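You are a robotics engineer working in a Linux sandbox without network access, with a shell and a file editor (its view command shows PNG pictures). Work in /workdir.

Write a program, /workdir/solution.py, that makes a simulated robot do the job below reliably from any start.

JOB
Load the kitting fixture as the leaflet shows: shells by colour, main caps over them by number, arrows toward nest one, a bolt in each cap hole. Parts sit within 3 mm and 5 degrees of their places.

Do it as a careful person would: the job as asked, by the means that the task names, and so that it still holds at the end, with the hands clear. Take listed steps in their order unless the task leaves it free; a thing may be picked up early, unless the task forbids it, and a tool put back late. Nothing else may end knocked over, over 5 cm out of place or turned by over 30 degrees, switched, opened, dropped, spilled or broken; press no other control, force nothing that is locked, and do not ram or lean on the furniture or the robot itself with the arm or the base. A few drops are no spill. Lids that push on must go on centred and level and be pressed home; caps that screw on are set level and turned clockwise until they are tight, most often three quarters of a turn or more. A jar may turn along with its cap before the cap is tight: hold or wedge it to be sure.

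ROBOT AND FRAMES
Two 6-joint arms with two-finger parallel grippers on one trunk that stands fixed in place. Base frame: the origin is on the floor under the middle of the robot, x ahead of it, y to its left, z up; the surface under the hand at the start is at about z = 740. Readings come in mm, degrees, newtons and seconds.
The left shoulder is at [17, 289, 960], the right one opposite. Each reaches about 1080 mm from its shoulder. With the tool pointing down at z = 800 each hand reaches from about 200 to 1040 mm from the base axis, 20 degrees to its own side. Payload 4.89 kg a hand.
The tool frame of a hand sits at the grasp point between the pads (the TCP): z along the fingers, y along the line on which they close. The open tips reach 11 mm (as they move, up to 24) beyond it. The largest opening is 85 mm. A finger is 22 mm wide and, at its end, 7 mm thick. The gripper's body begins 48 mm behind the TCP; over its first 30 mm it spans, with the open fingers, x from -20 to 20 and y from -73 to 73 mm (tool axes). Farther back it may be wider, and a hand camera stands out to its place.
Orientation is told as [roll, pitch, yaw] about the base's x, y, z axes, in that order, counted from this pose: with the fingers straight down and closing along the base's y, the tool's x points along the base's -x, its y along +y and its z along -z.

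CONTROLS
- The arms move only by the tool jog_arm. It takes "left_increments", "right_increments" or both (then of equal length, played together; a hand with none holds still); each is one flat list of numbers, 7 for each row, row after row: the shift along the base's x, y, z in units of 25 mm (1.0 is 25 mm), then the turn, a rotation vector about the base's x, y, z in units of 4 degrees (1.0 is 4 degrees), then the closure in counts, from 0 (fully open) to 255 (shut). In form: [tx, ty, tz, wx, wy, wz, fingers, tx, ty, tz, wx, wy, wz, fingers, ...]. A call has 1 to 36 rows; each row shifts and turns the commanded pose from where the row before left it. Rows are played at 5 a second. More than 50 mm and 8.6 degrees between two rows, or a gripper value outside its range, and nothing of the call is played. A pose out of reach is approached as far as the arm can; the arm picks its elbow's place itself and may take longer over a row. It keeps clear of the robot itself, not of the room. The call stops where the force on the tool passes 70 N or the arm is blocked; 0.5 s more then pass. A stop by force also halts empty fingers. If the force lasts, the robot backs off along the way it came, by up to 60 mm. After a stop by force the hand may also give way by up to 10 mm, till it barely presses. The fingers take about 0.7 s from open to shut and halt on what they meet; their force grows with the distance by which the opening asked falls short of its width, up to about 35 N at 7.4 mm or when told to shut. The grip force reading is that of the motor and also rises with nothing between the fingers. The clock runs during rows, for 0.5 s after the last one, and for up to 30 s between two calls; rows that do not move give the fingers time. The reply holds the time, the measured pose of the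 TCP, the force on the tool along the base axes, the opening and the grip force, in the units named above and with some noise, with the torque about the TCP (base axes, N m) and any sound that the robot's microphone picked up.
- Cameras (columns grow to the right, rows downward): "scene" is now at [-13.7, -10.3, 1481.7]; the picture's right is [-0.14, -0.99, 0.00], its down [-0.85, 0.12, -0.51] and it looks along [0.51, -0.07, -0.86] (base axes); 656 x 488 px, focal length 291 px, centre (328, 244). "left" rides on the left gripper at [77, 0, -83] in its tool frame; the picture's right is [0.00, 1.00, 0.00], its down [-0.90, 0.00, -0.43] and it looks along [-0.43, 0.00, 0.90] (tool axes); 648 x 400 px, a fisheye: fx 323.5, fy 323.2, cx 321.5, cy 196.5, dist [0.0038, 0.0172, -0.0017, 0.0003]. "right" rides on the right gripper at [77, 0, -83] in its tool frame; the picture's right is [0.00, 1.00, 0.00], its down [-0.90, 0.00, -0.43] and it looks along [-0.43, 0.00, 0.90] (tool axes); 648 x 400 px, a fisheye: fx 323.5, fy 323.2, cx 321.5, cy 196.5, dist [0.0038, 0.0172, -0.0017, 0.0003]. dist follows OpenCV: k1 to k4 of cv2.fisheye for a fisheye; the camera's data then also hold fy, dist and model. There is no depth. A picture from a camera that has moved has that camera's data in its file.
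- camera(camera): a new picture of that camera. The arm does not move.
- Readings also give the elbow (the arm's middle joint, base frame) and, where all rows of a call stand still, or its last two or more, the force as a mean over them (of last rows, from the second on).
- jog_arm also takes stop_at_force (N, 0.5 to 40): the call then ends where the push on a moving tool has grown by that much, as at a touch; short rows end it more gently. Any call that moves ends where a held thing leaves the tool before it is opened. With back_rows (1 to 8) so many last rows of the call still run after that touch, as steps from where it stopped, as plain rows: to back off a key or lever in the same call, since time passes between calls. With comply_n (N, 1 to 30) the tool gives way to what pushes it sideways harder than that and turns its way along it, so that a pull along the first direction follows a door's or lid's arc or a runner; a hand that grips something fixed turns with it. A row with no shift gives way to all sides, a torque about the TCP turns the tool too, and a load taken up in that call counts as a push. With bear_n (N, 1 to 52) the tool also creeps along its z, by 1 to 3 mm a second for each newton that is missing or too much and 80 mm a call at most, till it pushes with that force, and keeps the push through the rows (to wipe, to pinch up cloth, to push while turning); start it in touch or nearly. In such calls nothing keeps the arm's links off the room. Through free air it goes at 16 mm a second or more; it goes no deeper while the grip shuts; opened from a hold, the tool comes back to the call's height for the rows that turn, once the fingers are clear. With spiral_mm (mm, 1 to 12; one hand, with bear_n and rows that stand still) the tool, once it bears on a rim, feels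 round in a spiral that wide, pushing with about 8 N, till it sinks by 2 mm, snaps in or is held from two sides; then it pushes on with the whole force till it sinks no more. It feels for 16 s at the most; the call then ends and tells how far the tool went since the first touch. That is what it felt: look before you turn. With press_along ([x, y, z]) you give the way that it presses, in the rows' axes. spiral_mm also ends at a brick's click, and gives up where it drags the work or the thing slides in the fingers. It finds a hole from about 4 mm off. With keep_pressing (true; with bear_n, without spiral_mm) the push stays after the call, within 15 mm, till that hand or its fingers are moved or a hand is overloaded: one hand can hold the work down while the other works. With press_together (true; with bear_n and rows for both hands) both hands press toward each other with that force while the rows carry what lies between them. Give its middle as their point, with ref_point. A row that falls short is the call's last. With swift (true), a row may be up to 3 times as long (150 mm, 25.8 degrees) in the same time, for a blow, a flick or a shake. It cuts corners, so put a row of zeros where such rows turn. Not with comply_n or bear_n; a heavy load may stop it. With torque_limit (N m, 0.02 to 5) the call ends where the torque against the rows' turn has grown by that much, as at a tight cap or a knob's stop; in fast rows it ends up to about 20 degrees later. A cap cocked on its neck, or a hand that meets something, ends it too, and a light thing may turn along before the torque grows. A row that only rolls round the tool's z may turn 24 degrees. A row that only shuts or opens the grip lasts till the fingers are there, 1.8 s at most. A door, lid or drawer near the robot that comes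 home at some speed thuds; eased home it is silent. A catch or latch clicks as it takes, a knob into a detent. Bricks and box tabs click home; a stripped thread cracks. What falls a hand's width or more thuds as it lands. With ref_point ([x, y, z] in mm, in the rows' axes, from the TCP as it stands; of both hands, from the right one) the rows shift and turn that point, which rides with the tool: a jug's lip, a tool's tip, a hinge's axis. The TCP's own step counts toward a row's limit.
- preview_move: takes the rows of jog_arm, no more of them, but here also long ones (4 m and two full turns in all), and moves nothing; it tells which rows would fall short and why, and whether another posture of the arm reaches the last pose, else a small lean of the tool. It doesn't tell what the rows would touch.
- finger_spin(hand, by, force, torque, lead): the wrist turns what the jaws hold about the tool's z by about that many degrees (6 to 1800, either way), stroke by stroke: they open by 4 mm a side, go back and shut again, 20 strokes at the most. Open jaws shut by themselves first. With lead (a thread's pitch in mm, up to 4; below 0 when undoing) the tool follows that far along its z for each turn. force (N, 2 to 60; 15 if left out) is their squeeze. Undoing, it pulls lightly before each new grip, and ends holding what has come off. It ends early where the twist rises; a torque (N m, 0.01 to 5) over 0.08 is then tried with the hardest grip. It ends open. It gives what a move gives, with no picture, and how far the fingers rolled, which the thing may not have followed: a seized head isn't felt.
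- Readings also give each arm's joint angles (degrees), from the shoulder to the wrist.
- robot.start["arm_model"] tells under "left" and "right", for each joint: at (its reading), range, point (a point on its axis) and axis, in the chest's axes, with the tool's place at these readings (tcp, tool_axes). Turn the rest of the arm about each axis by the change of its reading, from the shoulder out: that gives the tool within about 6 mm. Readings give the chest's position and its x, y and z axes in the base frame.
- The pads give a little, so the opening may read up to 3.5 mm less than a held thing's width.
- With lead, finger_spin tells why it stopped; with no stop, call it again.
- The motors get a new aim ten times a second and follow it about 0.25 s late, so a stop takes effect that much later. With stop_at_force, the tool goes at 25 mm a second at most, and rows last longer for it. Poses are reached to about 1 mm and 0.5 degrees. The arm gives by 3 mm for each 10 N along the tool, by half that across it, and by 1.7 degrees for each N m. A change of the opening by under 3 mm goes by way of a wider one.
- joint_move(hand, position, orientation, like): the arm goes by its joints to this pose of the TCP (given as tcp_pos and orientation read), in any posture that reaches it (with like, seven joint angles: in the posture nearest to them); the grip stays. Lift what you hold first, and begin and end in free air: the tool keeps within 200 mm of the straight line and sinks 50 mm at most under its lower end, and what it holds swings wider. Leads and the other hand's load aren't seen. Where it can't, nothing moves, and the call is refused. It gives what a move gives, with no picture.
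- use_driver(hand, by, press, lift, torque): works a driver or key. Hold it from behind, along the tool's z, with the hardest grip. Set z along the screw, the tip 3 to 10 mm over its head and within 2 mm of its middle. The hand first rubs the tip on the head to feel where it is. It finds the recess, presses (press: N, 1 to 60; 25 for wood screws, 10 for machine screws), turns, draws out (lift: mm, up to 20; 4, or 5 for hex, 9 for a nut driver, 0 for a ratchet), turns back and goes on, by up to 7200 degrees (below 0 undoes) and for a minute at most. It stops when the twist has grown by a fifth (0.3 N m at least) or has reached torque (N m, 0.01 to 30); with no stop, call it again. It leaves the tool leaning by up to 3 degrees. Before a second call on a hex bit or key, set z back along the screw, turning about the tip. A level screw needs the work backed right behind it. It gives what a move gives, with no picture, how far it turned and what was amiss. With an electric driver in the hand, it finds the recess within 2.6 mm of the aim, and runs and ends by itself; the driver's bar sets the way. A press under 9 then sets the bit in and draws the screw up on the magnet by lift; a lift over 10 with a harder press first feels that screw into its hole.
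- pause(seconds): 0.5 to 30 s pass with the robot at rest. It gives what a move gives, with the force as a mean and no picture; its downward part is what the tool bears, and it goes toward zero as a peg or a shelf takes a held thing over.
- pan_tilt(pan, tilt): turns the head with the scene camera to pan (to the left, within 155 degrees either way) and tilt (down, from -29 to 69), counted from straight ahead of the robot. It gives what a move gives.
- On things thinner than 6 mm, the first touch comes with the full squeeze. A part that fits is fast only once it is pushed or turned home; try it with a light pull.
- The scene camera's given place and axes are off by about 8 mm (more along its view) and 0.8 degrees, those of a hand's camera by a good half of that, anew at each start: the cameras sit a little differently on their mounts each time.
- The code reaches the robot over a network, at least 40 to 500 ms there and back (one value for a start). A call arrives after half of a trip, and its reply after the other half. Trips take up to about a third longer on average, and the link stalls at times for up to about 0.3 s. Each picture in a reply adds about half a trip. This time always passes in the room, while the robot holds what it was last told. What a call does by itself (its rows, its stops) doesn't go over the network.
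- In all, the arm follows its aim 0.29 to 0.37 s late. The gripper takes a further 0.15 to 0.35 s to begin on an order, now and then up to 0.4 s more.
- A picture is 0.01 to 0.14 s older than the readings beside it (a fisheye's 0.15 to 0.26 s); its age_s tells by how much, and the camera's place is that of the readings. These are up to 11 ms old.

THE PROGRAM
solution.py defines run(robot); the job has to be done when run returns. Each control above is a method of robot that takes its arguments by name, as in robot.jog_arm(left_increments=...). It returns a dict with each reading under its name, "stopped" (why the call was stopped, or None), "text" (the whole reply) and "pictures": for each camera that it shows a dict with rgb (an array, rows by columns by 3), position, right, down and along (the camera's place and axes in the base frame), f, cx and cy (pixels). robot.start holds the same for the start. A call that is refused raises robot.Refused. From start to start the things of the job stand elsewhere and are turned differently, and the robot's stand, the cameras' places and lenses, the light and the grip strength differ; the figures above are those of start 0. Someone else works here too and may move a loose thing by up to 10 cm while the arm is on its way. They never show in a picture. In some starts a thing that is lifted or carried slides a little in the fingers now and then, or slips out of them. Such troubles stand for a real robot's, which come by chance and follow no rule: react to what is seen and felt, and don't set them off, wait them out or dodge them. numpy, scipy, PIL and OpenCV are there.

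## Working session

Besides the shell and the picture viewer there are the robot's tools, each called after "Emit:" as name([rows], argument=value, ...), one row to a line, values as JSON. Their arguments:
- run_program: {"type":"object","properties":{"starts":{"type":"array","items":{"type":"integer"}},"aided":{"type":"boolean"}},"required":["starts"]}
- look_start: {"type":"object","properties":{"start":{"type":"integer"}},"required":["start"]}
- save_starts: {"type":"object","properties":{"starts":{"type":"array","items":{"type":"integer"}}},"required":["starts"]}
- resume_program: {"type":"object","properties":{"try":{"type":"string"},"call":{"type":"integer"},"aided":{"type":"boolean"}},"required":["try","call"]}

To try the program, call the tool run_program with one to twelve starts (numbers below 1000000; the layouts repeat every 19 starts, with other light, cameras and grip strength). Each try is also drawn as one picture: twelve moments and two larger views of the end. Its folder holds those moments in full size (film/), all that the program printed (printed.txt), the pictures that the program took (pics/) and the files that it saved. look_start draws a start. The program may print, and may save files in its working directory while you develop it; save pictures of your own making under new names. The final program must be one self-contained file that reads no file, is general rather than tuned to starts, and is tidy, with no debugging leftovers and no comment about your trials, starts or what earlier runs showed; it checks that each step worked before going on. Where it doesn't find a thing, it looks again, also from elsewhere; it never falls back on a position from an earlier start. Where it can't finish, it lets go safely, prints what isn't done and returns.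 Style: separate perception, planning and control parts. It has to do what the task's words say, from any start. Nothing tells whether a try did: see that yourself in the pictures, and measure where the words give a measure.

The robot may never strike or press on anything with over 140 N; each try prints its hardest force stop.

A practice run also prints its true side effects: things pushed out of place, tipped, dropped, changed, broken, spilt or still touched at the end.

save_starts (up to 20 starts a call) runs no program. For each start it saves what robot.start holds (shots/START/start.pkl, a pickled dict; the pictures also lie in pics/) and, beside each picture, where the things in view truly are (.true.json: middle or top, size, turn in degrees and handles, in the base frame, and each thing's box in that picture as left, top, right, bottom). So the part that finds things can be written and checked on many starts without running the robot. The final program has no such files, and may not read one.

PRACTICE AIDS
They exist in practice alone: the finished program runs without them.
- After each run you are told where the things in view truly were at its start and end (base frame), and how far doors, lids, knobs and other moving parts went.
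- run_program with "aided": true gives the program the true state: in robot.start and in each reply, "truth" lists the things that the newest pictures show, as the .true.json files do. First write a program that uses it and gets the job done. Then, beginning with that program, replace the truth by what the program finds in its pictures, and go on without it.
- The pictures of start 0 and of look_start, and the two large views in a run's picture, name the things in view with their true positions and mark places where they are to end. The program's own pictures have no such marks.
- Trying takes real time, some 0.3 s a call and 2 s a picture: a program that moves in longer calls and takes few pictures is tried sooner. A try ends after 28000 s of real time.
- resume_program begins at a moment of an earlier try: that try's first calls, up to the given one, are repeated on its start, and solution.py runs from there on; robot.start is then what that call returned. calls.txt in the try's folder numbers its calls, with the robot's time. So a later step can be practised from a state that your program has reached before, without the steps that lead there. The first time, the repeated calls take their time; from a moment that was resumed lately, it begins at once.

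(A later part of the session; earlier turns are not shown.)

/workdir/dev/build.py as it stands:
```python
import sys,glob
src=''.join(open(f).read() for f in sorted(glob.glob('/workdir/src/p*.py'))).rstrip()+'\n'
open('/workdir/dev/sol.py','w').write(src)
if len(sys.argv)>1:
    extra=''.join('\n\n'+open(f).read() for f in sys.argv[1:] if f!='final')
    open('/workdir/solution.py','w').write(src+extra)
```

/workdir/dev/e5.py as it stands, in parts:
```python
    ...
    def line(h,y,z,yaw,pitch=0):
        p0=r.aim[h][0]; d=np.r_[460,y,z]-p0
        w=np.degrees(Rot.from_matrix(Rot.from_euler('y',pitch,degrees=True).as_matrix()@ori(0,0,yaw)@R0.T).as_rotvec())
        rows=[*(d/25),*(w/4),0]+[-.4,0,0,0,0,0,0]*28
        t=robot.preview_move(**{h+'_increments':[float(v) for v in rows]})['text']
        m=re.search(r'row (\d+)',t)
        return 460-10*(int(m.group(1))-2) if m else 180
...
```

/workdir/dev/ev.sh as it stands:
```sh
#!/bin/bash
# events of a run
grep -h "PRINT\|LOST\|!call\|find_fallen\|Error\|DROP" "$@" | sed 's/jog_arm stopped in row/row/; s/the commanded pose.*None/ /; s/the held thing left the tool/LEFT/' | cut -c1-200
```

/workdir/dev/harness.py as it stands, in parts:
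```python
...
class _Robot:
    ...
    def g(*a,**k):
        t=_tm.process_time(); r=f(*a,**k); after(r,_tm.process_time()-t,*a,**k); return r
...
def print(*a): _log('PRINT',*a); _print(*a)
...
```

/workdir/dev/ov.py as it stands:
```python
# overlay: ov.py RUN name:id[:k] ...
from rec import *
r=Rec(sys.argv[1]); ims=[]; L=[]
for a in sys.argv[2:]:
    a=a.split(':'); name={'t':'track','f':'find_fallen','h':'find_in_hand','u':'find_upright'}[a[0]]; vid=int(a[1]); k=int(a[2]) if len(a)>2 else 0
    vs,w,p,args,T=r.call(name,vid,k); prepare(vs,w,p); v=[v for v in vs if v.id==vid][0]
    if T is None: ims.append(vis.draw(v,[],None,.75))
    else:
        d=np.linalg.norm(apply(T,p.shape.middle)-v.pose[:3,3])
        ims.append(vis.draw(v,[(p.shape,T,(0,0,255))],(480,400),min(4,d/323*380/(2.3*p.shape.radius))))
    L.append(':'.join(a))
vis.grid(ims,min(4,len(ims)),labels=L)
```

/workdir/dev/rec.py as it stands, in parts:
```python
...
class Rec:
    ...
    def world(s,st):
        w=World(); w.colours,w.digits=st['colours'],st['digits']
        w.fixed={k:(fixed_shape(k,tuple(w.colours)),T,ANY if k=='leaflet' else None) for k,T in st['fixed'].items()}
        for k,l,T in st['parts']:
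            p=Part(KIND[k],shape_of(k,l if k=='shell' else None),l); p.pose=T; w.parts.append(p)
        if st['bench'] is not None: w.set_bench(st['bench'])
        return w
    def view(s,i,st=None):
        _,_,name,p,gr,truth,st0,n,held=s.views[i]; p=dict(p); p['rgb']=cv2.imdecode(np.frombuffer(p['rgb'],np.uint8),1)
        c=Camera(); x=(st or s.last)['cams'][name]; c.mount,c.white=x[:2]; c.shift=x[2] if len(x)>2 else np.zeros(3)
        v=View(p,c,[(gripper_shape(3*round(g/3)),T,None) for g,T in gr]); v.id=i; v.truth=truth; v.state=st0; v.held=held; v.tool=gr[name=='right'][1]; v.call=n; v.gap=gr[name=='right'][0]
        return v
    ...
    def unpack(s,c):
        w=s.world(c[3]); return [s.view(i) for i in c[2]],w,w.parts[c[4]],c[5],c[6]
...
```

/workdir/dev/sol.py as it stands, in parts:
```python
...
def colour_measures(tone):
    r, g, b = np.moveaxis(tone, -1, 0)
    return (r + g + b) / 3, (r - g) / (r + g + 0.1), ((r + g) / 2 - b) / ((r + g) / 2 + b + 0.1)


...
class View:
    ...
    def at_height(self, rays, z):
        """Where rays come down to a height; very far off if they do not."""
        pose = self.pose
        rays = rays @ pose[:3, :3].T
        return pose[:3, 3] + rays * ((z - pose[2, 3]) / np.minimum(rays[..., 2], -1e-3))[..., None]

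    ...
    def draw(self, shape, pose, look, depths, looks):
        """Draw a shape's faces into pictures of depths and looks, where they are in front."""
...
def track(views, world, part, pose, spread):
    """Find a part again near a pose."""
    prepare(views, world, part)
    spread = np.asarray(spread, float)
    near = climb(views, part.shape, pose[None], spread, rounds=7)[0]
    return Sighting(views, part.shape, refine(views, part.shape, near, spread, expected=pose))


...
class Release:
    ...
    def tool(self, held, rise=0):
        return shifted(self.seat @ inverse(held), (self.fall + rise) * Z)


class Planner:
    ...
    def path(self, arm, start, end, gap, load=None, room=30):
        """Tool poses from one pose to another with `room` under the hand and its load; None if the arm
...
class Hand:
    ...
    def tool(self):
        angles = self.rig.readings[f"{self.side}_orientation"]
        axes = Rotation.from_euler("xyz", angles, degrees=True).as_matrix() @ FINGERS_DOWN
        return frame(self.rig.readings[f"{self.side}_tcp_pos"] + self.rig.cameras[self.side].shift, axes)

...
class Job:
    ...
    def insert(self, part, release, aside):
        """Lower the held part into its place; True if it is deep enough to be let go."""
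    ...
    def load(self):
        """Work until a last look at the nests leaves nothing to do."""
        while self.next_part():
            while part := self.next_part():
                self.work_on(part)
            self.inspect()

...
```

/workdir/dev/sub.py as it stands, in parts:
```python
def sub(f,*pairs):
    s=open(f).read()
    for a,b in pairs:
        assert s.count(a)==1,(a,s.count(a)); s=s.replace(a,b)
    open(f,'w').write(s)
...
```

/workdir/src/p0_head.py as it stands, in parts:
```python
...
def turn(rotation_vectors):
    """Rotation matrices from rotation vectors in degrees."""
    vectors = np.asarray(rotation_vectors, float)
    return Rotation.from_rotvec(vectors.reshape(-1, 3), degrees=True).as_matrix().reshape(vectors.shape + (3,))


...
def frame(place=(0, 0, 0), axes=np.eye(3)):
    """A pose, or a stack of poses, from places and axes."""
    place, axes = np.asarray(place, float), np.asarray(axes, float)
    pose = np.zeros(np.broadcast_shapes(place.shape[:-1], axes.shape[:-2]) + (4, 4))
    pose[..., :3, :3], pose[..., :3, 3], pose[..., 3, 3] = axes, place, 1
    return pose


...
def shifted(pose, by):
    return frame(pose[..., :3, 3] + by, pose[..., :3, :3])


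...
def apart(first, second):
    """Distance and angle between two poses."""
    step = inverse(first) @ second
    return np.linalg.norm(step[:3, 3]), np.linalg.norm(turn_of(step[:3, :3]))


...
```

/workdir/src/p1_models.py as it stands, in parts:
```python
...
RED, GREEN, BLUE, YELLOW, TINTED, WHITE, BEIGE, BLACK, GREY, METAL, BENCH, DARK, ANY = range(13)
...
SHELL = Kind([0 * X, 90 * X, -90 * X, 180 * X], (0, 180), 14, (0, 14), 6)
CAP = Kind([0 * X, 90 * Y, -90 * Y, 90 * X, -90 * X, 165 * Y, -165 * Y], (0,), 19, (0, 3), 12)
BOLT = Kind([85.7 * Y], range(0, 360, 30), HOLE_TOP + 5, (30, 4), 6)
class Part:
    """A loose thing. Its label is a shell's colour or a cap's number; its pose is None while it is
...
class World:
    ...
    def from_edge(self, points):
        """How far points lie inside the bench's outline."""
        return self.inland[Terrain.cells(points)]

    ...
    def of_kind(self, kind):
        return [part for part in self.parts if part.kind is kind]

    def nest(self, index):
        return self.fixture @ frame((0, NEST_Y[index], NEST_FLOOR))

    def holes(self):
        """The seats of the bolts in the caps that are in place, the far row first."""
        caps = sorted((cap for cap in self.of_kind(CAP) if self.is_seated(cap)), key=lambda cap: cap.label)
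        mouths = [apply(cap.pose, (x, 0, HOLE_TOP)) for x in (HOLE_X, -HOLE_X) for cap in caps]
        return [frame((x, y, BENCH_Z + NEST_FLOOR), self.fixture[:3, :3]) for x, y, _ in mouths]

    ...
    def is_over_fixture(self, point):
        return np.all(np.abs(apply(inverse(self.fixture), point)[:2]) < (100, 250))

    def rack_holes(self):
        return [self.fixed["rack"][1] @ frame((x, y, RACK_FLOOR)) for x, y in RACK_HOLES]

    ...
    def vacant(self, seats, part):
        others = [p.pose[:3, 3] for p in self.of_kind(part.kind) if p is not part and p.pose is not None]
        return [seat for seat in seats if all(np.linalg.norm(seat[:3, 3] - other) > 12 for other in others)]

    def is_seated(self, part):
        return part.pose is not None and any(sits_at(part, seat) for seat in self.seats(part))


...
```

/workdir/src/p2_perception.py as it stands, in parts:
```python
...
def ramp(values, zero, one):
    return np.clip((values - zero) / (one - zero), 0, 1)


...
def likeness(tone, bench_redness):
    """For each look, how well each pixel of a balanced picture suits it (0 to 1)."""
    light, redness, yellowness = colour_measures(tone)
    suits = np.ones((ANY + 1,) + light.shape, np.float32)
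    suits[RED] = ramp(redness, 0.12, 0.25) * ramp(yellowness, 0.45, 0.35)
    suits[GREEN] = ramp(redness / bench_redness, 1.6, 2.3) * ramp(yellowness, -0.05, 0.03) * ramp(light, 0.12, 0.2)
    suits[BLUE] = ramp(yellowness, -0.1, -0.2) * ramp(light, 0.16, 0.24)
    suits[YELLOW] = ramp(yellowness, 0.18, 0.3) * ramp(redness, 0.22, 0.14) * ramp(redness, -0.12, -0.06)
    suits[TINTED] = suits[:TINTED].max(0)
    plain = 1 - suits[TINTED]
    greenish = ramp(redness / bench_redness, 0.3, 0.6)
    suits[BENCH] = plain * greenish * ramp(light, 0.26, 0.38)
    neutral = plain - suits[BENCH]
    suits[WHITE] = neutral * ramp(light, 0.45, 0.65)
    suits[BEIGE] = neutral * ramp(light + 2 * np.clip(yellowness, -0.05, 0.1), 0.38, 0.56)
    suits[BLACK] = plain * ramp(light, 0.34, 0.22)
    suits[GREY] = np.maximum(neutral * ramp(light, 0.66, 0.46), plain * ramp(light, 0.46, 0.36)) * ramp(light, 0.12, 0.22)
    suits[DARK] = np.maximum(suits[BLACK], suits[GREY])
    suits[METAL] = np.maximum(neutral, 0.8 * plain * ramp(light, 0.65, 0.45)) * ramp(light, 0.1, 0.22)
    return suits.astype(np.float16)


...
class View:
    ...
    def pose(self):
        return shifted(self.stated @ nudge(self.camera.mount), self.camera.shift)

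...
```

```bash
cd /workdir; cat dev/vis.py dev/h2.py dev/h3.py dev/sub.py; for r in 1 2 4 6 8; do echo == $r; bash dev/ev.sh runs/014_start$r/log.txt | cut -c1-170 | head -24; done
```

```text
import numpy as np, cv2, sol as S
def draw(view,items,crop=None,scale=3,gamma=.7,base=None,edges=True):
    """items: (shape,pose,colour)"""
    im=(255*(view.rgb/255)**gamma).astype(np.uint8)[:,:,::-1] if base is None else base
    if crop is not None:
        uv=view.project(S.apply(items[0][1],items[0][0].middle)); W,H=crop
        M=np.float32([[scale,0,W/2-uv[0]*scale],[0,scale,H/2-uv[1]*scale]])
    else:
        W,H=int(view.width*scale),int(view.height*scale); M=np.float32([[scale,0,(scale-1)/2],[0,scale,(scale-1)/2]])
    out=cv2.warpAffine(np.ascontiguousarray(im),M,(W,H),flags=cv2.INTER_CUBIC)
    for sh,T,col in items:
        e=S.edges_of(view,sh,T,2)
        if not len(e.points): continue
        uv=view.project(S.apply(T,e.points))@M[:,:2].T+M[:,2]
        for p in uv: cv2.circle(out,(int(p[0]*16),int(p[1]*16)),10,col,-1,cv2.LINE_AA,4)
    return out
def grid(ims,cols,name='v/a.png',labels=None):
    ims=[i.copy() for i in ims]
    if labels:
        for i,l in zip(ims,labels): cv2.putText(i,str(l),(4,16),0,.5,(0,0,0),3); cv2.putText(i,str(l),(4,16),0,.5,(0,255,255),1)
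    H=max(i.shape[0] for i in ims);W=max(i.shape[1] for i in ims)
    ims=[cv2.copyMakeBorder(i,0,H-i.shape[0],0,W-i.shape[1],0) for i in ims]
    while len(ims)%cols: ims.append(np.zeros_like(ims[0]))
    cv2.imwrite(name,np.vstack([np.hstack(ims[k:k+cols]) for k in range(0,len(ims),cols)]))
PAL=np.array([(0,0,255),(0,200,0),(255,0,0),(0,255,255),(0,0,0),(255,255,255),(120,190,230),(0,0,0),(90,90,90),(200,100,200),(110,150,110)],float)
def classes(view):
    s=view.suits[:11].copy(); s[S.TINTED]=0; s[S.METAL]*=.6; s[S.GREY]*=.9; s[S.WHITE]*=.9
    return PAL[s.argmax(0)].astype(np.uint8)
def unexpl(view):
    im=(255*(view.rgb/255)**.7)[:,:,::-1]; u=(1-view.explained)[...,None]/.7
    return (im*(1-.7*u)+np.array([255,0,255])*.7*u).astype(np.uint8)
from rec import *
import collections
D=collections.defaultdict(list)
def tag(shape,kind):
    out=[]
    for f in shape.faces:
        n=f.normal; c=f.corners.mean(0); l=['R','G','B','Y','T','white','beige','black','grey','metal','bench','any'][f.look]
        o='top' if n[2]>.3 else 'under' if n[2]<-.3 else 'side'
        if kind=='cap' and l=='grey' and o=='top': o='crown' if abs(c[0])<31 else 'bosstop'
        out.append(f'{kind} {l} {o}')
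    return out
for n in sys.argv[1:]:
  r=Rec(n)
  for i in list(r.views)[1:60]:
    v=r.view(i); w=r.world(v.state if i>19 else r.views[20][6])
    names=['bench']; ids=np.zeros((v.height,v.width),np.int32)
    items=[(s,T,k) for k,(s,T,_) in w.fixed.items()]+[(p.shape,p.pose,{SHELL:'shell',CAP:'cap',BOLT:'bolt'}[p.kind]) for p in w.parts if p.pose is not None]+[(g[0],g[1],'grip') for g in v.grippers]
    if v.held: p=w.parts[v.held[0]]; items.append((p.shape,v.tool@v.held[1],{SHELL:'shell',CAP:'cap',BOLT:'bolt'}[p.kind]))
    for s,T,k in items:
        old=[f.look for f in s.faces]
        for f,t in zip(s.faces,tag(s,k)):
            if t not in names: names.append(t)
            f.look=names.index(t)
        v.draw(s,T,None,v.depth,ids)
        for f,o in zip(s.faces,old): f.look=o
    L,Rn,Yn=colour_measures(cv2.GaussianBlur(v.tone,(0,0),.7))
    ids[(ids==0)&(w.from_edge(v.at_height(v.camera.rays,740))<30)]=-1
    for j,t in enumerate(names):
        m=cv2.erode(np.uint8(ids==j),np.ones((4,4),np.uint8))>0
        if m.sum()>20:
            k=np.random.choice(m.sum(),60); D[t].append(np.c_[L[m][k],Rn[m][k],Yn[m][k]])
for t in sorted(D):
    if 'grip' in t: continue
    a=np.vstack(D[t]); print('%-22s'%t,len(D[t]),'L',np.percentile(a[:,0],(2,10,50,90,98)),'R',np.percentile(a[:,1],(3,50,97)),'Y',np.percentile(a[:,2],(3,50,97)))
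from rec import *
def err(p,T,v):
    m=apply(T,p.shape.middle); k={SHELL:'shell',CAP:'cap',BOLT:'bolt'}[p.kind]
    c=[t for t in v.truth or [] if k in t['name'] and np.linalg.norm(m-t['centre'])<20]
    return m-c[0]['centre'] if c else ''
for n in sys.argv[2:]:
  r=Rec(n)
  for c in r.calls:
    if c[1]=='find_upright': continue
    vs,w,p,a,T=r.unpack(c)
    if sys.argv[1] not in str(p): continue
    s=getattr(S,c[1])(vs[0] if c[1]=='find_in_hand' else vs,w,p,*a)
    print(c[1],c[2],p,s and '%s s%.2f a%.2f e%.2f'%(np.r_[s.pose[:3,3],turn_of(s.pose[:3,:3])].round(1),s.suits,s.adds,s.traced),s and err(p,s.pose,vs[-1]))
def sub(f,*pairs):
    s=open(f).read()
    for a,b in pairs:
        assert s.count(a)==1,(a,s.count(a)); s=s.replace(a,b)
    open(f,'w').write(s)
def cut(f,start,end,new):
    s=open(f).read(); assert s.count(start)==1,(start,s.count(start)); a=s.index(start); b=s.index(end,a+1) if end else len(s)
    open(f,'w').write(s[:a]+new+s[b:])
== 1
 363.4    !call 200 row 13 (right hand): LEFT;   [] [389.0, 197.3, 841.8] F [0.4, 0.8, -0.7] gap 0.0
 367.3 PRINT cap 5: it slipped out of the fingers
 367.3    LOST cap 5 in note_drop [389.7 196.3 823.1]
 391.5    find_fallen cap 5 [53, 54, 55] [441.6 302.5 740.2  -0.5   0.2 -80.5] s0.89 a0.50 e0.75 n16015   2.2s
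 419.2    find_fallen cap 5 [56, 57, 58] [442.2 302.5 740.8   0.3  -0.4 -80.6] s0.89 a0.52 e0.74 n45647   2.2s
1055.5 PRINT The fixture is loaded.
== 2
 857.0 PRINT The fixture is loaded.
== 4
 741.9    LOST bolt in confirm [541.4 134.9 820.5]
 741.9    LOST bolt in put_down [541.4 134.9 820.5]
 760.9    find_fallen bolt [106, 107, 108] [540.9 134.8 774.2  -0.2   0.3  -0. ] s0.93 a0.15 e0.67 n3303  TRUE d=[ 0.2 -1.   0.7] yaw=55.0 tilt=0 3.0s
 786.7    find_fallen bolt [109, 110, 111] [541.7 135.1 774.3  -0.1  -0.3  -0.4] s0.90 a0.22 e0.68 n6853  TRUE d=[ 0.4 -0.8  0.8] yaw=55.0 tilt=0 2.7s
 909.9    LOST bolt in confirm [ 541.8 -143.7  820.5]
 909.9    LOST bolt in put_down [ 541.8 -143.7  820.5]
 928.7    find_fallen bolt [127, 128, 129] [ 530.4 -164.7  812.   -14.3   99.3   -7.6] s0.98 a0.13 e0.36 n2304   3.5s
 955.0    find_fallen bolt [130, 131, 132] [ 540.6 -143.5  774.5   -0.3    0.3   -0.3] s0.90 a0.05 e0.61 n8193   2.2s
 997.8    LOST bolt in confirm [ 541.3 -236.9  820.5]
 997.8    LOST bolt in put_down [ 541.3 -236.9  820.5]
1016.6    find_fallen bolt [138, 139, 140] [ 541.  -236.3  774.1   -0.4    0.2    0. ] s0.93 a0.15 e0.66 n3310   4.5s
1044.1    find_fallen bolt [141, 142, 143] [ 541.7 -236.4  774.1   -0.5   -0.4   -0.1] s0.88 a0.18 e0.62 n6889   2.4s
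1074.0 PRINT The fixture is loaded.
== 6
 882.1    LOST bolt in confirm [ 492.  -286.1  820.5]
 882.1    LOST bolt in put_down [ 492.  -286.1  820.5]
 900.5    find_fallen bolt [126, 127, 128] [ 491.9 -285.9  774.1    0.1   -0.3   -0.1] s0.93 a0.15 e0.66 n3282   4.8s
 928.1    find_fallen bolt [129, 130, 131] [ 491.5 -285.7  774.4    0.    -0.     0.1] s0.89 a0.24 e0.61 n6748   2.2s
 928.1    LOST bolt in confirm [ 491.6 -192.2  820.5]
 955.2    find_fallen bolt [132, 133, 134] [ 480.9 -216.   813.9  -24.2   98.8  -13.4] s0.99 a0.18 e0.29 n2325   3.7s
 981.4    find_fallen bolt [135, 136, 137] [ 491.7 -191.   774.4   -0.1   -0.1   -0.4] s0.90 a0.05 e0.63 n7865   2.4s
1012.5 PRINT The fixture is loaded.
== 8
 393.4    !call 239 row 2 (left hand): it sank and bears again, or is held from two sides None [] [536.8, -94.1, 830.6] F [0.3, 0.2, -4.2] gap 24.2
 621.1    !call 374 row 14 (left hand): LEFT;   [] [598.9, -252.0, 862.2] F [-0.7, 0.5, -0.4] gap 0.0
 624.8 PRINT bolt: it slipped out of the fingers
 624.8    LOST bolt in note_drop [ 597.8 -251.2  813.4]
 644.8    find_fallen bolt [90, 91, 92] [ 511.6 -270.1  743.9  -54.3   25.3  -11.1] s0.88 a0.33 e0.73 n2441  TRUE d=[0.4 0.3 1.3] yaw=-43.0 tilt=60 3.5s
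 672.2    find_fallen bolt [93, 94, 95] [ 511.9 -270.3  744.1  -39.7   45.3   32.5] s0.93 a0.33 e0.65 n6815  TRUE d=[0.4 0.  1.8] yaw=-43.0 tilt=60 2.8s
 846.8    LOST bolt in confirm [492.  185.1 820.5]
 846.8    LOST bolt in put_down [492.  185.1 820.5]
 865.5    find_fallen bolt [119, 120, 121] [491.8 184.6 774.1  -0.3  -0.1   0. ] s0.92 a0.13 e0.63 n3731  TRUE d=[ 0.8 -0.1  0.6] yaw=54.0 tilt=0 3.5s
 891.5    find_fallen bolt [122, 123, 124] [492.1 184.9 774.2  -0.2  -0.2  -0.6] s0.89 a0.20 e0.64 n8339  TRUE d=[0.9 0.1 0.7] yaw=54.0 tilt=0 2.8s
 936.7    LOST bolt in confirm [492.2  92.8 820.5]
 936.7    LOST bolt in put_down [492.2  92.8 820.5]
 955.7    find_fallen bolt [130, 131, 132] [482.5  72.7 809.1  -1.2  99.9   1.4] s0.97 a0.11 e0.31 n2471   2.6s
 982.4    find_fallen bolt [133, 134, 135] [491.6  92.4 774.4   0.2  -0.1   0.4] s0.89 a0.16 e0.72 n9529  TRUE d=[0.5 0.2 0.9] yaw=42.0 tilt=0 2.1s
1028.2    LOST bolt in confirm [493.3   0.4 820.5]
1028.2    LOST bolt in put_down [493.3   0.4 820.5]
1046.7    find_fallen bolt [141, 142, 143] [483.5  79.7 796.2   3.3  97.5  -0.8] s0.99 a0.13 e0.26 n1842   2.8s
1073.0    find_fallen bolt [144, 145, 146] [ 587.7   75.5  802.7 -131.2    0.7  122.8] s0.95 a0.11 e0.31 n5002   1.6s
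1073.0    LOST bolt in pick_up [541.3  75.9 799.6]
1073.0 PRINT bolt: no way to grip it was found
1103.6    find_fallen bolt [147, 148, 149] [492.8  -0.3 774.1   0.5  -0.5  -0.1] s0.82 a0.16 e0.69 n3807  TRUE d=[0.4 0.3 0.6] yaw=59.0 tilt=0 3.5s
1130.0    find_fallen bolt [150, 151, 152] [492.5  -0.6 774.2   0.3  -0.3   0. ] s0.89 a0.03 e0.62 n8270  TRUE d=[0.3 0.2 0.7] yaw=59.0 tilt=0 2.8s
1130.0    LOST bolt in confirm [491.5  92.  820.9]
1159.3    find_fallen bolt [153, 154, 155] [480.9  72.4 808.7  36.3  93.8  33.6] s0.97 a0.11 e0.33 n2451   2.5s
```

```bash
cd /workdir; python dev/build.py; grep -n "track cap 5\|find_in_hand cap 5" runs/014_start7/log.txt | cut -c1-200; python dev/ov.py 014_start7 f:64 f:65 f:66 f:82 f:83 f:84 t:78 t:85
```

```text
104: 362.7    track cap 5 [59] [451.8 427.  740.   -0.    0.  -73.8] s0.91 a0.60 e0.70 n12144 d [-0.3 -0.5  0.   0.   0.  -0.1]  0.1s
108: 368.5    track cap 5 [60] [451.8 426.7 740.   -0.   -0.  -73.8] s0.90 a0.56 e0.61 n26836 d [-0.  -0.3  0.  -0.  -0.  -0. ]  0.1s
124: 480.4    track cap 5 [73] [ 373.9  -40.8  751.8  -11.9 -121.4  121.4] s0.69 a0.27 e0.55 n12646 d [-0.1 -0.1  0.   0.   0.   0.7]  0.1s
128: 485.7    track cap 5 [74] [ 375.5  -39.5  751.8  -11.  -121.9  121.9] s0.64 a0.07 e0.62 n11224 d [ 2.   1.2  0.  -0.   0.   0.9]  0.1s
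131: 493.4    find_in_hand cap 5 [75] [ 348.  -271.6  910.5   98.5  -36.2  119.6] s0.55 a0.03 e0.77 n10840 slide [ 0.6  0.3 -0.8  0.2  0.3  0.1]  0.2s
133: 497.0    find_in_hand cap 5 [76] [ 346.4 -424.8  857.6  110.5  -29.2  111.2] s0.68 a0.28 e0.75 n10964 slide [ 0.5  0.1 -0.6  0.1  0.  -0.1]  0.2s
136: 506.3    track cap 5 [77] [ 344.4 -422.8  794.6  110.1  -30.   110.1] s0.80 a0.47 e0.70 n4899 d [-1.7  1.5  0.  -0.  -0.  -0.5]  0.1s
138: 518.6    track cap 5 [78] [ 344.5 -423.   794.7  110.4  -29.5  110.4] s0.53 a0.22 e0.67 n5130 d [0.2 0.  0.  0.  0.  0.6]  0.1s
146: 571.9    track cap 5 [85] [ 344.9 -423.1  794.7  110.4  -29.6  110.4] s0.59 a0.28 e0.75 n5079 d [ 0.3 -0.3  0.   0.   0.  -0.2]  0.1s
154: 624.4    track cap 5 [92] [ 344.9 -423.3  794.6  110.4  -29.6  110.4] s0.58 a0.27 e0.74 n5138 d [ 0.4 -0.3 -0.  -0.  -0.  -0.2]  0.1s
162: 676.4    track cap 5 [99] [ 344.5 -423.2  794.7   23.4   87.8  -23.4] s0.56 a0.25 e0.68 n5072 d [-0.  -0.2  0.   0.   0.   0.1]  0.1s
```

View /workdir/v/a.png

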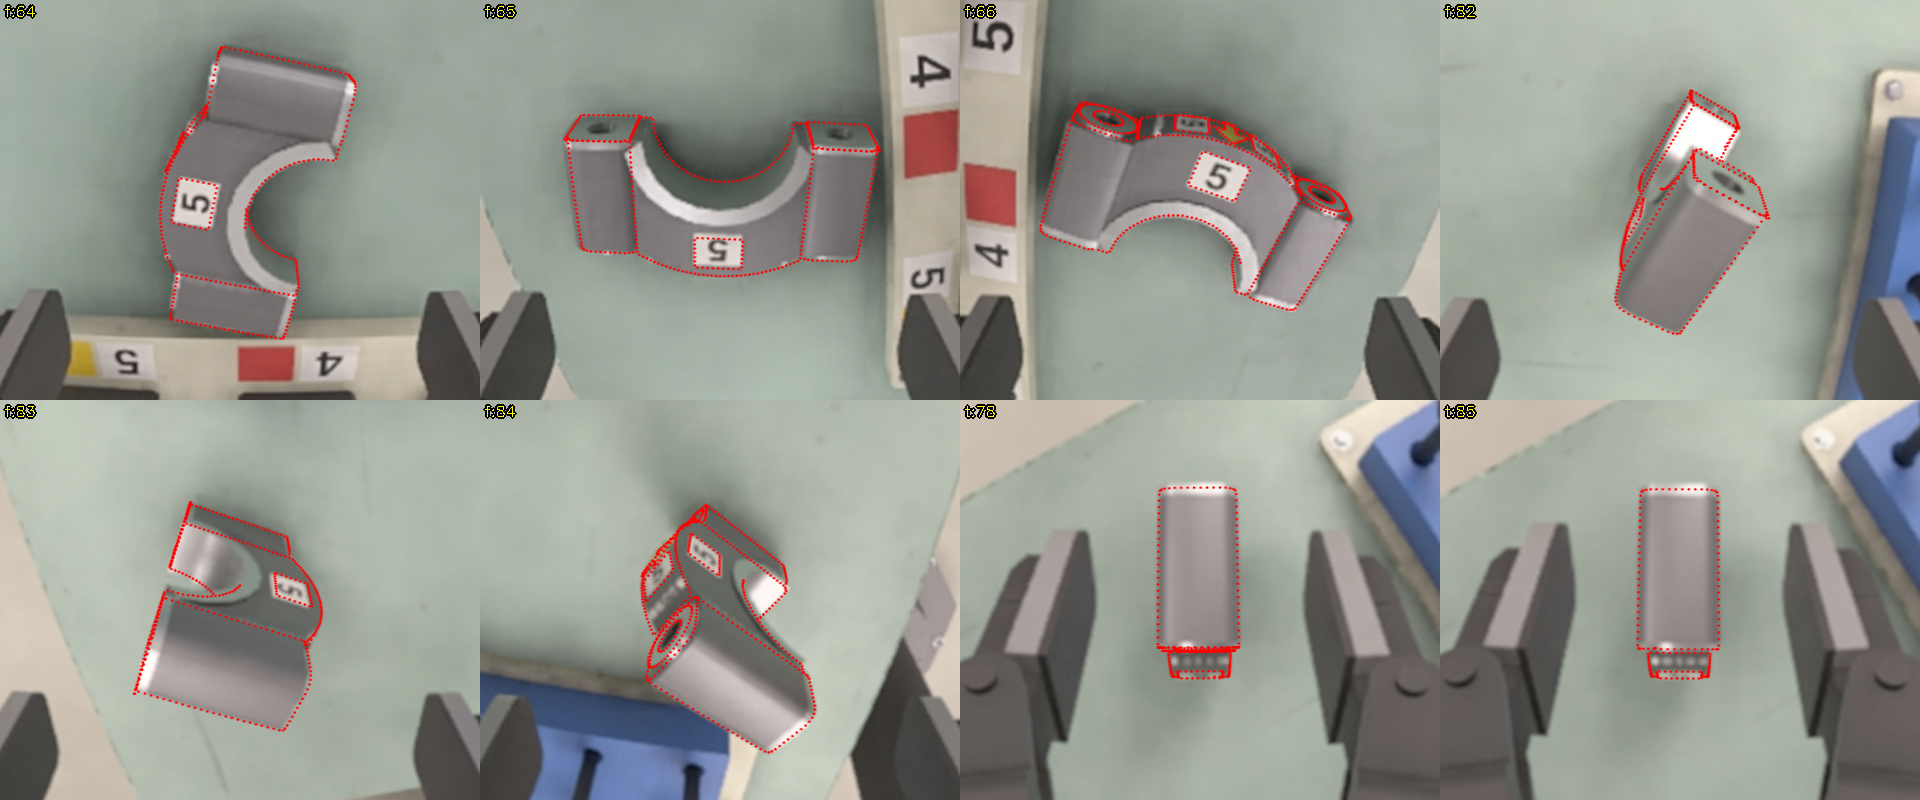

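```bash
cd /workdir; cat > dev/j1.py <<'E'
from rec import *
import collections
D=collections.defaultdict(list)
NM=['R','G','B','Y','T','white','beige','black','grey','metal','bench','dark','any']
def tag(shape,kind,T):
    out=[]
    for f in shape.faces:
        n=T[:3,:3]@f.normal; l=NM[f.look]
        o='up' if n[2]>.8 else 'slant' if n[2]>.3 else 'side'
        out.append(f'{kind} {l} {o}')
    return out
for n in sys.argv[1:]:
  n,ids_=n.split(':'); r=Rec(n); ids_=eval('np.r_[%s]'%ids_.replace('-',':'))
  for i in ids_:
    v=r.view(i); w=r.world(v.state if i>19 else r.views[20][6])
    for c in r.calls:
        if c[1] in('find_fallen','track') and i in c[2] and c[6] is not None and 'cap' in c[3]['parts'][c[4]][0]: w.parts[c[4]].pose=c[6]
    names=['bench']; ids=np.zeros((v.height,v.width),np.int32)
    items=[(s,T,k) for k,(s,T,_) in w.fixed.items()]+[(p.shape,p.pose,{SHELL:'shell',CAP:'cap',BOLT:'bolt'}[p.kind]) for p in w.parts if p.pose is not None]+[(g[0],g[1],'grip') for g in v.grippers]
    if v.held: p=w.parts[v.held[0]]; items.append((p.shape,v.tool@v.held[1],{SHELL:'shell',CAP:'cap',BOLT:'bolt'}[p.kind]))
    for s,T,k in items:
        old=[f.look for f in s.faces]
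        for f,t in zip(s.faces,tag(s,k,T)):
            if t not in names: names.append(t)
            f.look=names.index(t)
        v.draw(s,T,None,v.depth,ids)
        for f,o in zip(s.faces,old): f.look=o
    L,Rn,Yn=colour_measures(cv2.GaussianBlur(v.tone,(0,0),.7))
    ids[(ids==0)&(w.from_edge(v.at_height(v.camera.rays,740))<30)]=-1
    for j,t in enumerate(names):
        m=cv2.erode(np.uint8(ids==j),np.ones((4,4),np.uint8))>0
        if m.sum()>20:
            k=np.random.choice(m.sum(),60); D[t].append(np.c_[L[m][k],Rn[m][k],Yn[m][k]])
np.set_printoptions(precision=3)
for t in sorted(D):
    if 'grip' in t or t.split()[0] not in('cap','fixture','bench','rack'): continue
    if len(t.split())>1 and t.split()[1] not in('grey','metal','beige','black'): continue
    a=np.vstack(D[t]); print('%-22s'%t,len(D[t]),'L',np.percentile(a[:,0],(2,10,50,90,98)).round(2),'R',np.percentile(a[:,1],(3,50,97)),'Y',np.percentile(a[:,2],(3,20,50,80,97)))
E
python dev/j1.py 014_start7:61-100; for s in 1 2 4 6 8; do echo; python dev/j1.py 014_start$s:20-70 | grep "grey\|beige\|bench"; done
```

```text
bench                  39 L [0.42 0.58 0.68 0.77 0.88] R [-0.076 -0.065 -0.055] Y [-0.01  -0.006 -0.002  0.001  0.004]
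cap grey side          36 L [0.22 0.25 0.31 0.44 0.5 ] R [-0.083 -0.042 -0.007] Y [-0.033 -0.013 -0.003  0.002  0.008]
cap grey slant         19 L [0.28 0.31 0.46 0.72 1.11] R [-0.051 -0.004  0.009] Y [-0.03  -0.018 -0.006 -0.002  0.003]
cap grey up            39 L [0.39 0.42 0.51 0.74 1.08] R [-0.016  0.009  0.015] Y [-0.023 -0.018 -0.013 -0.009 -0.003]
cap metal side         20 L [0.18 0.26 0.43 0.58 0.8 ] R [-0.082 -0.054 -0.005] Y [-0.013 -0.007 -0.002  0.002  0.01 ]
cap metal slant        11 L [0.24 0.26 0.36 0.53 0.64] R [-0.039 -0.008  0.004] Y [-0.008 -0.003  0.001  0.005  0.009]
cap metal up           4 L [0.39 0.44 0.51 0.69 0.8 ] R [-0.028  0.002  0.009] Y [-0.019 -0.014 -0.01  -0.007 -0.005]
fixture beige side     25 L [0.29 0.31 0.52 0.74 1.05] R [-0.038 -0.007  0.006] Y [0.025 0.038 0.052 0.06  0.072]
fixture beige up       33 L [0.51 0.63 0.82 0.97 1.54] R [0.003 0.01  0.015] Y [0.04  0.051 0.055 0.058 0.064]
fixture black side     30 L [0.12 0.14 0.18 0.32 0.46] R [-0.002  0.016  0.05 ] Y [-0.007  0.018  0.041  0.061  0.087]
fixture black up       26 L [0.1  0.13 0.18 0.23 0.51] R [-0.002  0.012  0.031] Y [-0.024 -0.015 -0.007  0.003  0.037]
fixture metal side     30 L [0.18 0.25 0.36 0.62 0.94] R [-0.019  0.004  0.025] Y [-0.018 -0.004  0.01   0.032  0.05 ]
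fixture metal up       27 L [0.29 0.47 0.64 0.75 0.81] R [-0.     0.007  0.015] Y [-0.007 -0.001  0.003  0.006  0.013]
rack beige side        18 L [0.24 0.29 0.5  0.77 0.96] R [-0.026 -0.007  0.003] Y [0.041 0.048 0.056 0.062 0.069]
rack beige up          36 L [0.29 0.39 0.83 1.01 1.35] R [-0.009  0.006  0.014] Y [-0.01   0.022  0.04   0.05   0.058]

bench                  50 L [0.38 0.53 0.68 0.77 0.83] R [-0.083 -0.076 -0.064] Y [-0.006 -0.003 -0.     0.002  0.007]
cap grey side          39 L [0.19 0.24 0.31 0.42 0.51] R [-0.085 -0.046  0.007] Y [-0.018 -0.012 -0.006  0.002  0.022]
fixture beige side     34 L [0.23 0.31 0.57 0.68 0.75] R [-0.048 -0.005  0.003] Y [0.035 0.056 0.063 0.069 0.074]
fixture beige up       48 L [0.47 0.6  0.79 0.96 1.02] R [-0.     0.006  0.013] Y [0.041 0.053 0.06  0.065 0.07 ]
rack beige side        21 L [0.34 0.42 0.51 0.59 0.65] R [-0.021 -0.005  0.002] Y [0.049 0.059 0.065 0.07  0.076]
rack beige up          18 L [0.37 0.45 0.65 0.83 0.93] R [-0.01   0.003  0.008] Y [-0.002  0.033  0.042  0.048  0.054]

bench                  50 L [0.38 0.5  0.68 0.77 0.84] R [-0.085 -0.076 -0.063] Y [-0.008 -0.005 -0.002  0.002  0.008]
cap grey side          39 L [0.17 0.21 0.29 0.41 0.5 ] R [-0.081 -0.045  0.01 ] Y [-0.018 -0.009 -0.002  0.007  0.028]
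fixture beige side     29 L [0.2  0.32 0.52 0.66 0.77] R [-0.045 -0.008  0.003] Y [0.035 0.054 0.063 0.068 0.076]
fixture beige up       50 L [0.42 0.56 0.78 0.99 1.15] R [-0.002  0.005  0.012] Y [0.038 0.051 0.058 0.064 0.07 ]
rack beige side        20 L [0.37 0.41 0.49 0.57 0.61] R [-0.023 -0.009 -0.002] Y [0.049 0.059 0.065 0.069 0.074]
rack beige up          19 L [0.39 0.48 0.62 0.77 0.86] R [-0.025  0.002  0.007] Y [0.001 0.035 0.043 0.049 0.055]

bench                  50 L [0.4  0.53 0.68 0.77 0.83] R [-0.085 -0.077 -0.063] Y [-0.013 -0.01  -0.008 -0.005 -0.   ]
cap grey side          40 L [0.18 0.23 0.3  0.41 0.49] R [-0.082 -0.045  0.008] Y [-0.026 -0.02  -0.013  0.001  0.021]
fixture beige side     25 L [0.29 0.36 0.6  0.7  0.78] R [-0.034 -0.007  0.001] Y [0.033 0.049 0.055 0.059 0.063]
fixture beige up       47 L [0.43 0.55 0.76 0.96 1.02] R [-0.003  0.005  0.01 ] Y [0.03  0.048 0.052 0.056 0.061]
rack beige side        20 L [0.42 0.47 0.56 0.63 0.67] R [-0.02  -0.008 -0.001] Y [0.041 0.049 0.054 0.058 0.061]
rack beige up          18 L [0.39 0.51 0.66 0.76 0.84] R [-0.011 -0.001  0.005] Y [-0.012  0.02   0.032  0.037  0.042]

bench                  50 L [0.38 0.5  0.68 0.77 0.83] R [-0.085 -0.074 -0.062] Y [-0.012 -0.009 -0.007 -0.004  0.   ]
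cap grey side          43 L [0.17 0.23 0.3  0.4  0.49] R [-0.086 -0.051  0.007] Y [-0.024 -0.018 -0.013 -0.004  0.02 ]
fixture beige side     27 L [0.26 0.38 0.56 0.67 0.72] R [-0.045 -0.008  0.   ] Y [0.029 0.05  0.057 0.061 0.066]
fixture beige up       48 L [0.42 0.56 0.8  0.98 1.06] R [-0.005  0.005  0.009] Y [0.035 0.047 0.051 0.055 0.062]
rack beige side        23 L [0.34 0.37 0.46 0.54 0.57] R [-0.028 -0.014 -0.006] Y [0.04  0.049 0.054 0.058 0.062]
rack beige up          22 L [0.35 0.43 0.62 0.73 0.83] R [-0.015  0.     0.006] Y [-0.005  0.029  0.036  0.041  0.047]

bench                  50 L [0.4  0.55 0.68 0.76 0.8 ] R [-0.085 -0.074 -0.063] Y [-0.011 -0.009 -0.006 -0.003  0.002]
cap grey side          37 L [0.19 0.24 0.32 0.45 0.59] R [-0.081 -0.046  0.006] Y [-0.023 -0.017 -0.011  0.002  0.023]
fixture beige side     28 L [0.29 0.38 0.65 0.74 0.79] R [-0.043 -0.006  0.001] Y [0.031 0.052 0.058 0.062 0.066]
fixture beige up       49 L [0.49 0.61 0.81 0.95 1.02] R [-0.001  0.005  0.009] Y [0.039 0.048 0.052 0.056 0.062]
rack beige side        20 L [0.43 0.47 0.54 0.62 0.67] R [-0.029 -0.012 -0.004] Y [0.04  0.048 0.055 0.059 0.063]
rack beige up          20 L [0.47 0.57 0.7  0.91 0.99] R [-0.058 -0.001  0.004] Y [-0.01   0.026  0.034  0.038  0.043]
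```

```bash
cd /workdir; python - <<'E'
import sys; sys.path.insert(0,'dev')
from sub import *
sub('src/p2_perception.py',
("""    suits[GREY] = np.maximum(neutral * ramp(light, 0.66, 0.46), plain * ramp(light, 0.46, 0.36)) * ramp(light, 0.12, 0.22)
    suits[DARK] = np.maximum(suits[BLACK], suits[GREY])
""",
"""    suits[DARK] = np.maximum(neutral * ramp(light, 0.66, 0.46), plain * ramp(light, 0.46, 0.36))
    lit_iron = neutral * ramp(yellowness, 0.035, 0.02) * ramp(light, 1.0, 0.75)
    suits[GREY] = np.maximum(suits[DARK], lit_iron) * ramp(light, 0.12, 0.22)
"""))
E
python dev/build.py
cat > dev/j2.py <<'E'
# positives and negatives for Sighting
from rec import *
import pickle
rng=np.random.default_rng(0); out=[]
K={SHELL:'shell',CAP:'cap',BOLT:'bolt'}
def add(tag,p,s,name,ids,T): out.append((tag,K[p.kind],s.suits,s.adds,s.traced,s.area,s.shown,name,ids,apart(T,s.pose)))
for n in sys.argv[1:]:
  r=Rec(n)
  for c in r.calls:
    if c[1]!='track': continue
    vs,w,p,a,T=r.unpack(c); st=vs[-1].state
    if vs[-1].held: 
        q=w.parts[vs[-1].held[0]]; vs[-1].grippers.append((q.shape,vs[-1].tool@vs[-1].held[1],ANY))
    s=track(vs,w,p,*a); add('pos seat' if w.is_over_fixture(a[0][:3,3]) else 'pos',p,s,n,c[2],a[0])
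    if rng.random()<.5: continue
    cam=vs[-1].pose[:3,3]
    # displaced
    if not w.is_over_fixture(a[0][:3,3]) and p.kind is not BOLT:
        for d in (25,70):
            an=rng.uniform(0,360); T2=shifted(a[0],turn(an*Z)@X*d); T2=T2@frame(axes=turn(rng.normal()*20*Z))
            add('neg moved%d'%d,p,track(vs,w,p,T2,a[1]),n,c[2],T2)
    busy={id(q) for q in w.parts if q.pose is None}
    if len(busy)>(1 if vs[-1].held else 0): continue
    for kind in (SHELL,CAP,BOLT):
        q=[x for x in w.of_kind(kind) if x.pose is not None and not w.is_seated(x) and x is not p]
        if not q: continue
        q=q[rng.integers(len(q))]
        seats=[w.nest(i) for i in range(5)] if kind is not BOLT else w.holes()+w.rack_holes()
        seats=[x for x in w.vacant(seats,None or Part(kind,q.shape)) if np.linalg.norm(x[:3,3]-cam)<260]
        if seats:
            T2=seats[rng.integers(len(seats))]; s=track(vs,w,q,T2,(2,2,.3,3,3,3))
            if s.area>100: add('neg seat' if w.is_over_fixture(T2[:3,3]) else 'neg rack',q,s,n,c[2],T2)
pickle.dump(out,open('/tmp/j2_%s.pkl'%sys.argv[1],'wb'))
E
(python dev/j2.py 014_start1 014_start2 014_start4 & python dev/j2.py 014_start6 014_start7 014_start8; wait) 2>&1 | tail; cat > dev/j3.py <<'E'
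import pickle,glob,numpy as np,matplotlib
E
python -c "import matplotlib; print(matplotlib.__version__)"
```

```text
Traceback (most recent call last):
  File "<string>", line 1, in <module>
    import matplotlib; print(matplotlib.__version__)
    ^^^^^^^^^^^^^^^^^
ModuleNotFoundError: No module named 'matplotlib'
```

```bash
cd /workdir; cat > dev/j3.py <<'E'
import pickle,glob,numpy as np,cv2
out=sum((pickle.load(open(f,'rb')) for f in glob.glob('/tmp/j2_*.pkl')),[])
np.set_printoptions(precision=2,suppress=True,linewidth=200)
ims=[]
for k in ('shell','cap','bolt'):
    for t in sorted({o[0] for o in out}):
        a=np.array([o[2:7] for o in out if o[0]==t and o[1]==k])
        if len(a): print('%-6s%-12s'%(k,t),len(a),*[n+str(np.percentile(a[:,i],(0,5,50,95,100)).round(2 if i!=3 else 0)) for i,n in enumerate('saen')])
    for j in (2,3):
        im=np.full((400,400,3),255,np.uint8)
        for g in np.arange(0,1.01,.1): cv2.line(im,(int(g*399),0),(int(g*399),399),(220,)*3); cv2.line(im,(0,int(g*399)),(399,int(g*399)),(220,)*3)
        for o in out:
            if o[1]==k:
                y=o[j] if j==2 else (o[j]+1)/2
                cv2.circle(im,(int(o[4]*399),int(399-y*399)),2,{'pos':(0,160,0),'pos seat':(255,0,0),'neg seat':(0,0,255),'neg rack':(0,160,255)}.get(o[0],(200,0,200)),-1)
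        cv2.putText(im,k+(' suits' if j==2 else ' adds -1..1')+' v traced',(4,16),0,.5,(0,0,0),1); ims.append(im)
cv2.imwrite('v/a.png',np.vstack([np.hstack(ims[0::2]),np.hstack(ims[1::2])]))
E
python dev/j3.py
```

```text
shell neg moved25  38 s[0.   0.01 0.37 0.66 0.76] a[-0.99 -0.99 -0.35  0.19  0.32] e[0.   0.01 0.06 0.26 0.48] n[ 4289.  6286.  9180. 18985. 22380.]
shell neg moved70  38 s[0.   0.   0.02 0.38 0.94] a[-1.   -1.   -0.95 -0.28  0.2 ] e[0.   0.   0.   0.09 0.4 ] n[    0.   603.  8990. 23398. 28636.]
shell neg seat     26 s[0.05 0.08 0.11 0.95 1.  ] a[-0.94 -0.92 -0.89 -0.04  0.  ] e[0.22 0.23 0.27 0.37 0.45] n[ 106.  246. 5118. 5715. 9241.]
shell pos          62 s[0.91 0.92 0.94 0.97 0.97] a[0.57 0.58 0.61 0.64 0.65] e[0.77 0.83 0.89 0.94 0.95] n[ 7510.  7653. 11662. 17801. 18016.]
shell pos seat     33 s[0.93 0.95 0.99 1.   1.  ] a[0.59 0.6  0.66 0.66 0.66] e[0.8  0.91 0.97 0.99 0.99] n[ 4808.  6881.  7510. 12202. 20851.]
cap   neg moved25  51 s[0.18 0.28 0.47 0.59 0.66] a[-0.65 -0.49 -0.09  0.11  0.17] e[0.05 0.06 0.13 0.28 0.3 ] n[ 6395.  8159. 20799. 41484. 47365.]
cap   neg moved70  51 s[0.   0.01 0.26 0.64 0.93] a[-1.   -0.99 -0.59 -0.03  0.26] e[0.   0.   0.05 0.16 0.31] n[  655.  3983. 15012. 38315. 42847.]
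cap   neg seat     46 s[0.36 0.37 0.54 0.71 0.84] a[-0.63 -0.6  -0.44 -0.28 -0.13] e[0.   0.1  0.19 0.32 0.38] n[  348.   647. 13888. 16508. 16788.]
cap   pos          100 s[0.83 0.87 0.91 0.93 0.95] a[0.33 0.5  0.58 0.62 0.64] e[0.48 0.54 0.64 0.75 0.78] n[ 4899.  7750. 19831. 33840. 35897.]
cap   pos seat     157 s[0.82 0.85 0.93 0.96 0.98] a[0.03 0.1  0.2  0.38 0.43] e[0.59 0.64 0.74 0.84 0.88] n[ 2372.  2606. 10753. 37162. 59671.]
bolt  neg rack     24 s[0.06 0.1  0.18 0.23 0.29] a[-0.92 -0.87 -0.78 -0.75 -0.7 ] e[0.07 0.08 0.16 0.25 0.33] n[ 135. 2080. 2452. 5524. 7365.]
bolt  neg seat     78 s[0.06 0.07 0.39 0.83 0.93] a[-0.93 -0.93 -0.6  -0.11  0.19] e[0.04 0.09 0.25 0.38 0.69] n[  109.   754.  2101.  8094. 11169.]
bolt  pos          129 s[0.74 0.82 0.91 0.96 0.98] a[0.25 0.39 0.49 0.56 0.64] e[0.56 0.64 0.67 0.75 0.86] n[2074. 2208. 4432. 6008. 8434.]
bolt  pos seat     163 s[0.8  0.86 0.93 0.97 0.98] a[-0.07 -0.02  0.37  0.49  0.58] e[0.18 0.56 0.69 0.77 0.84] n[1555. 1599. 2218. 7717. 9376.]
```

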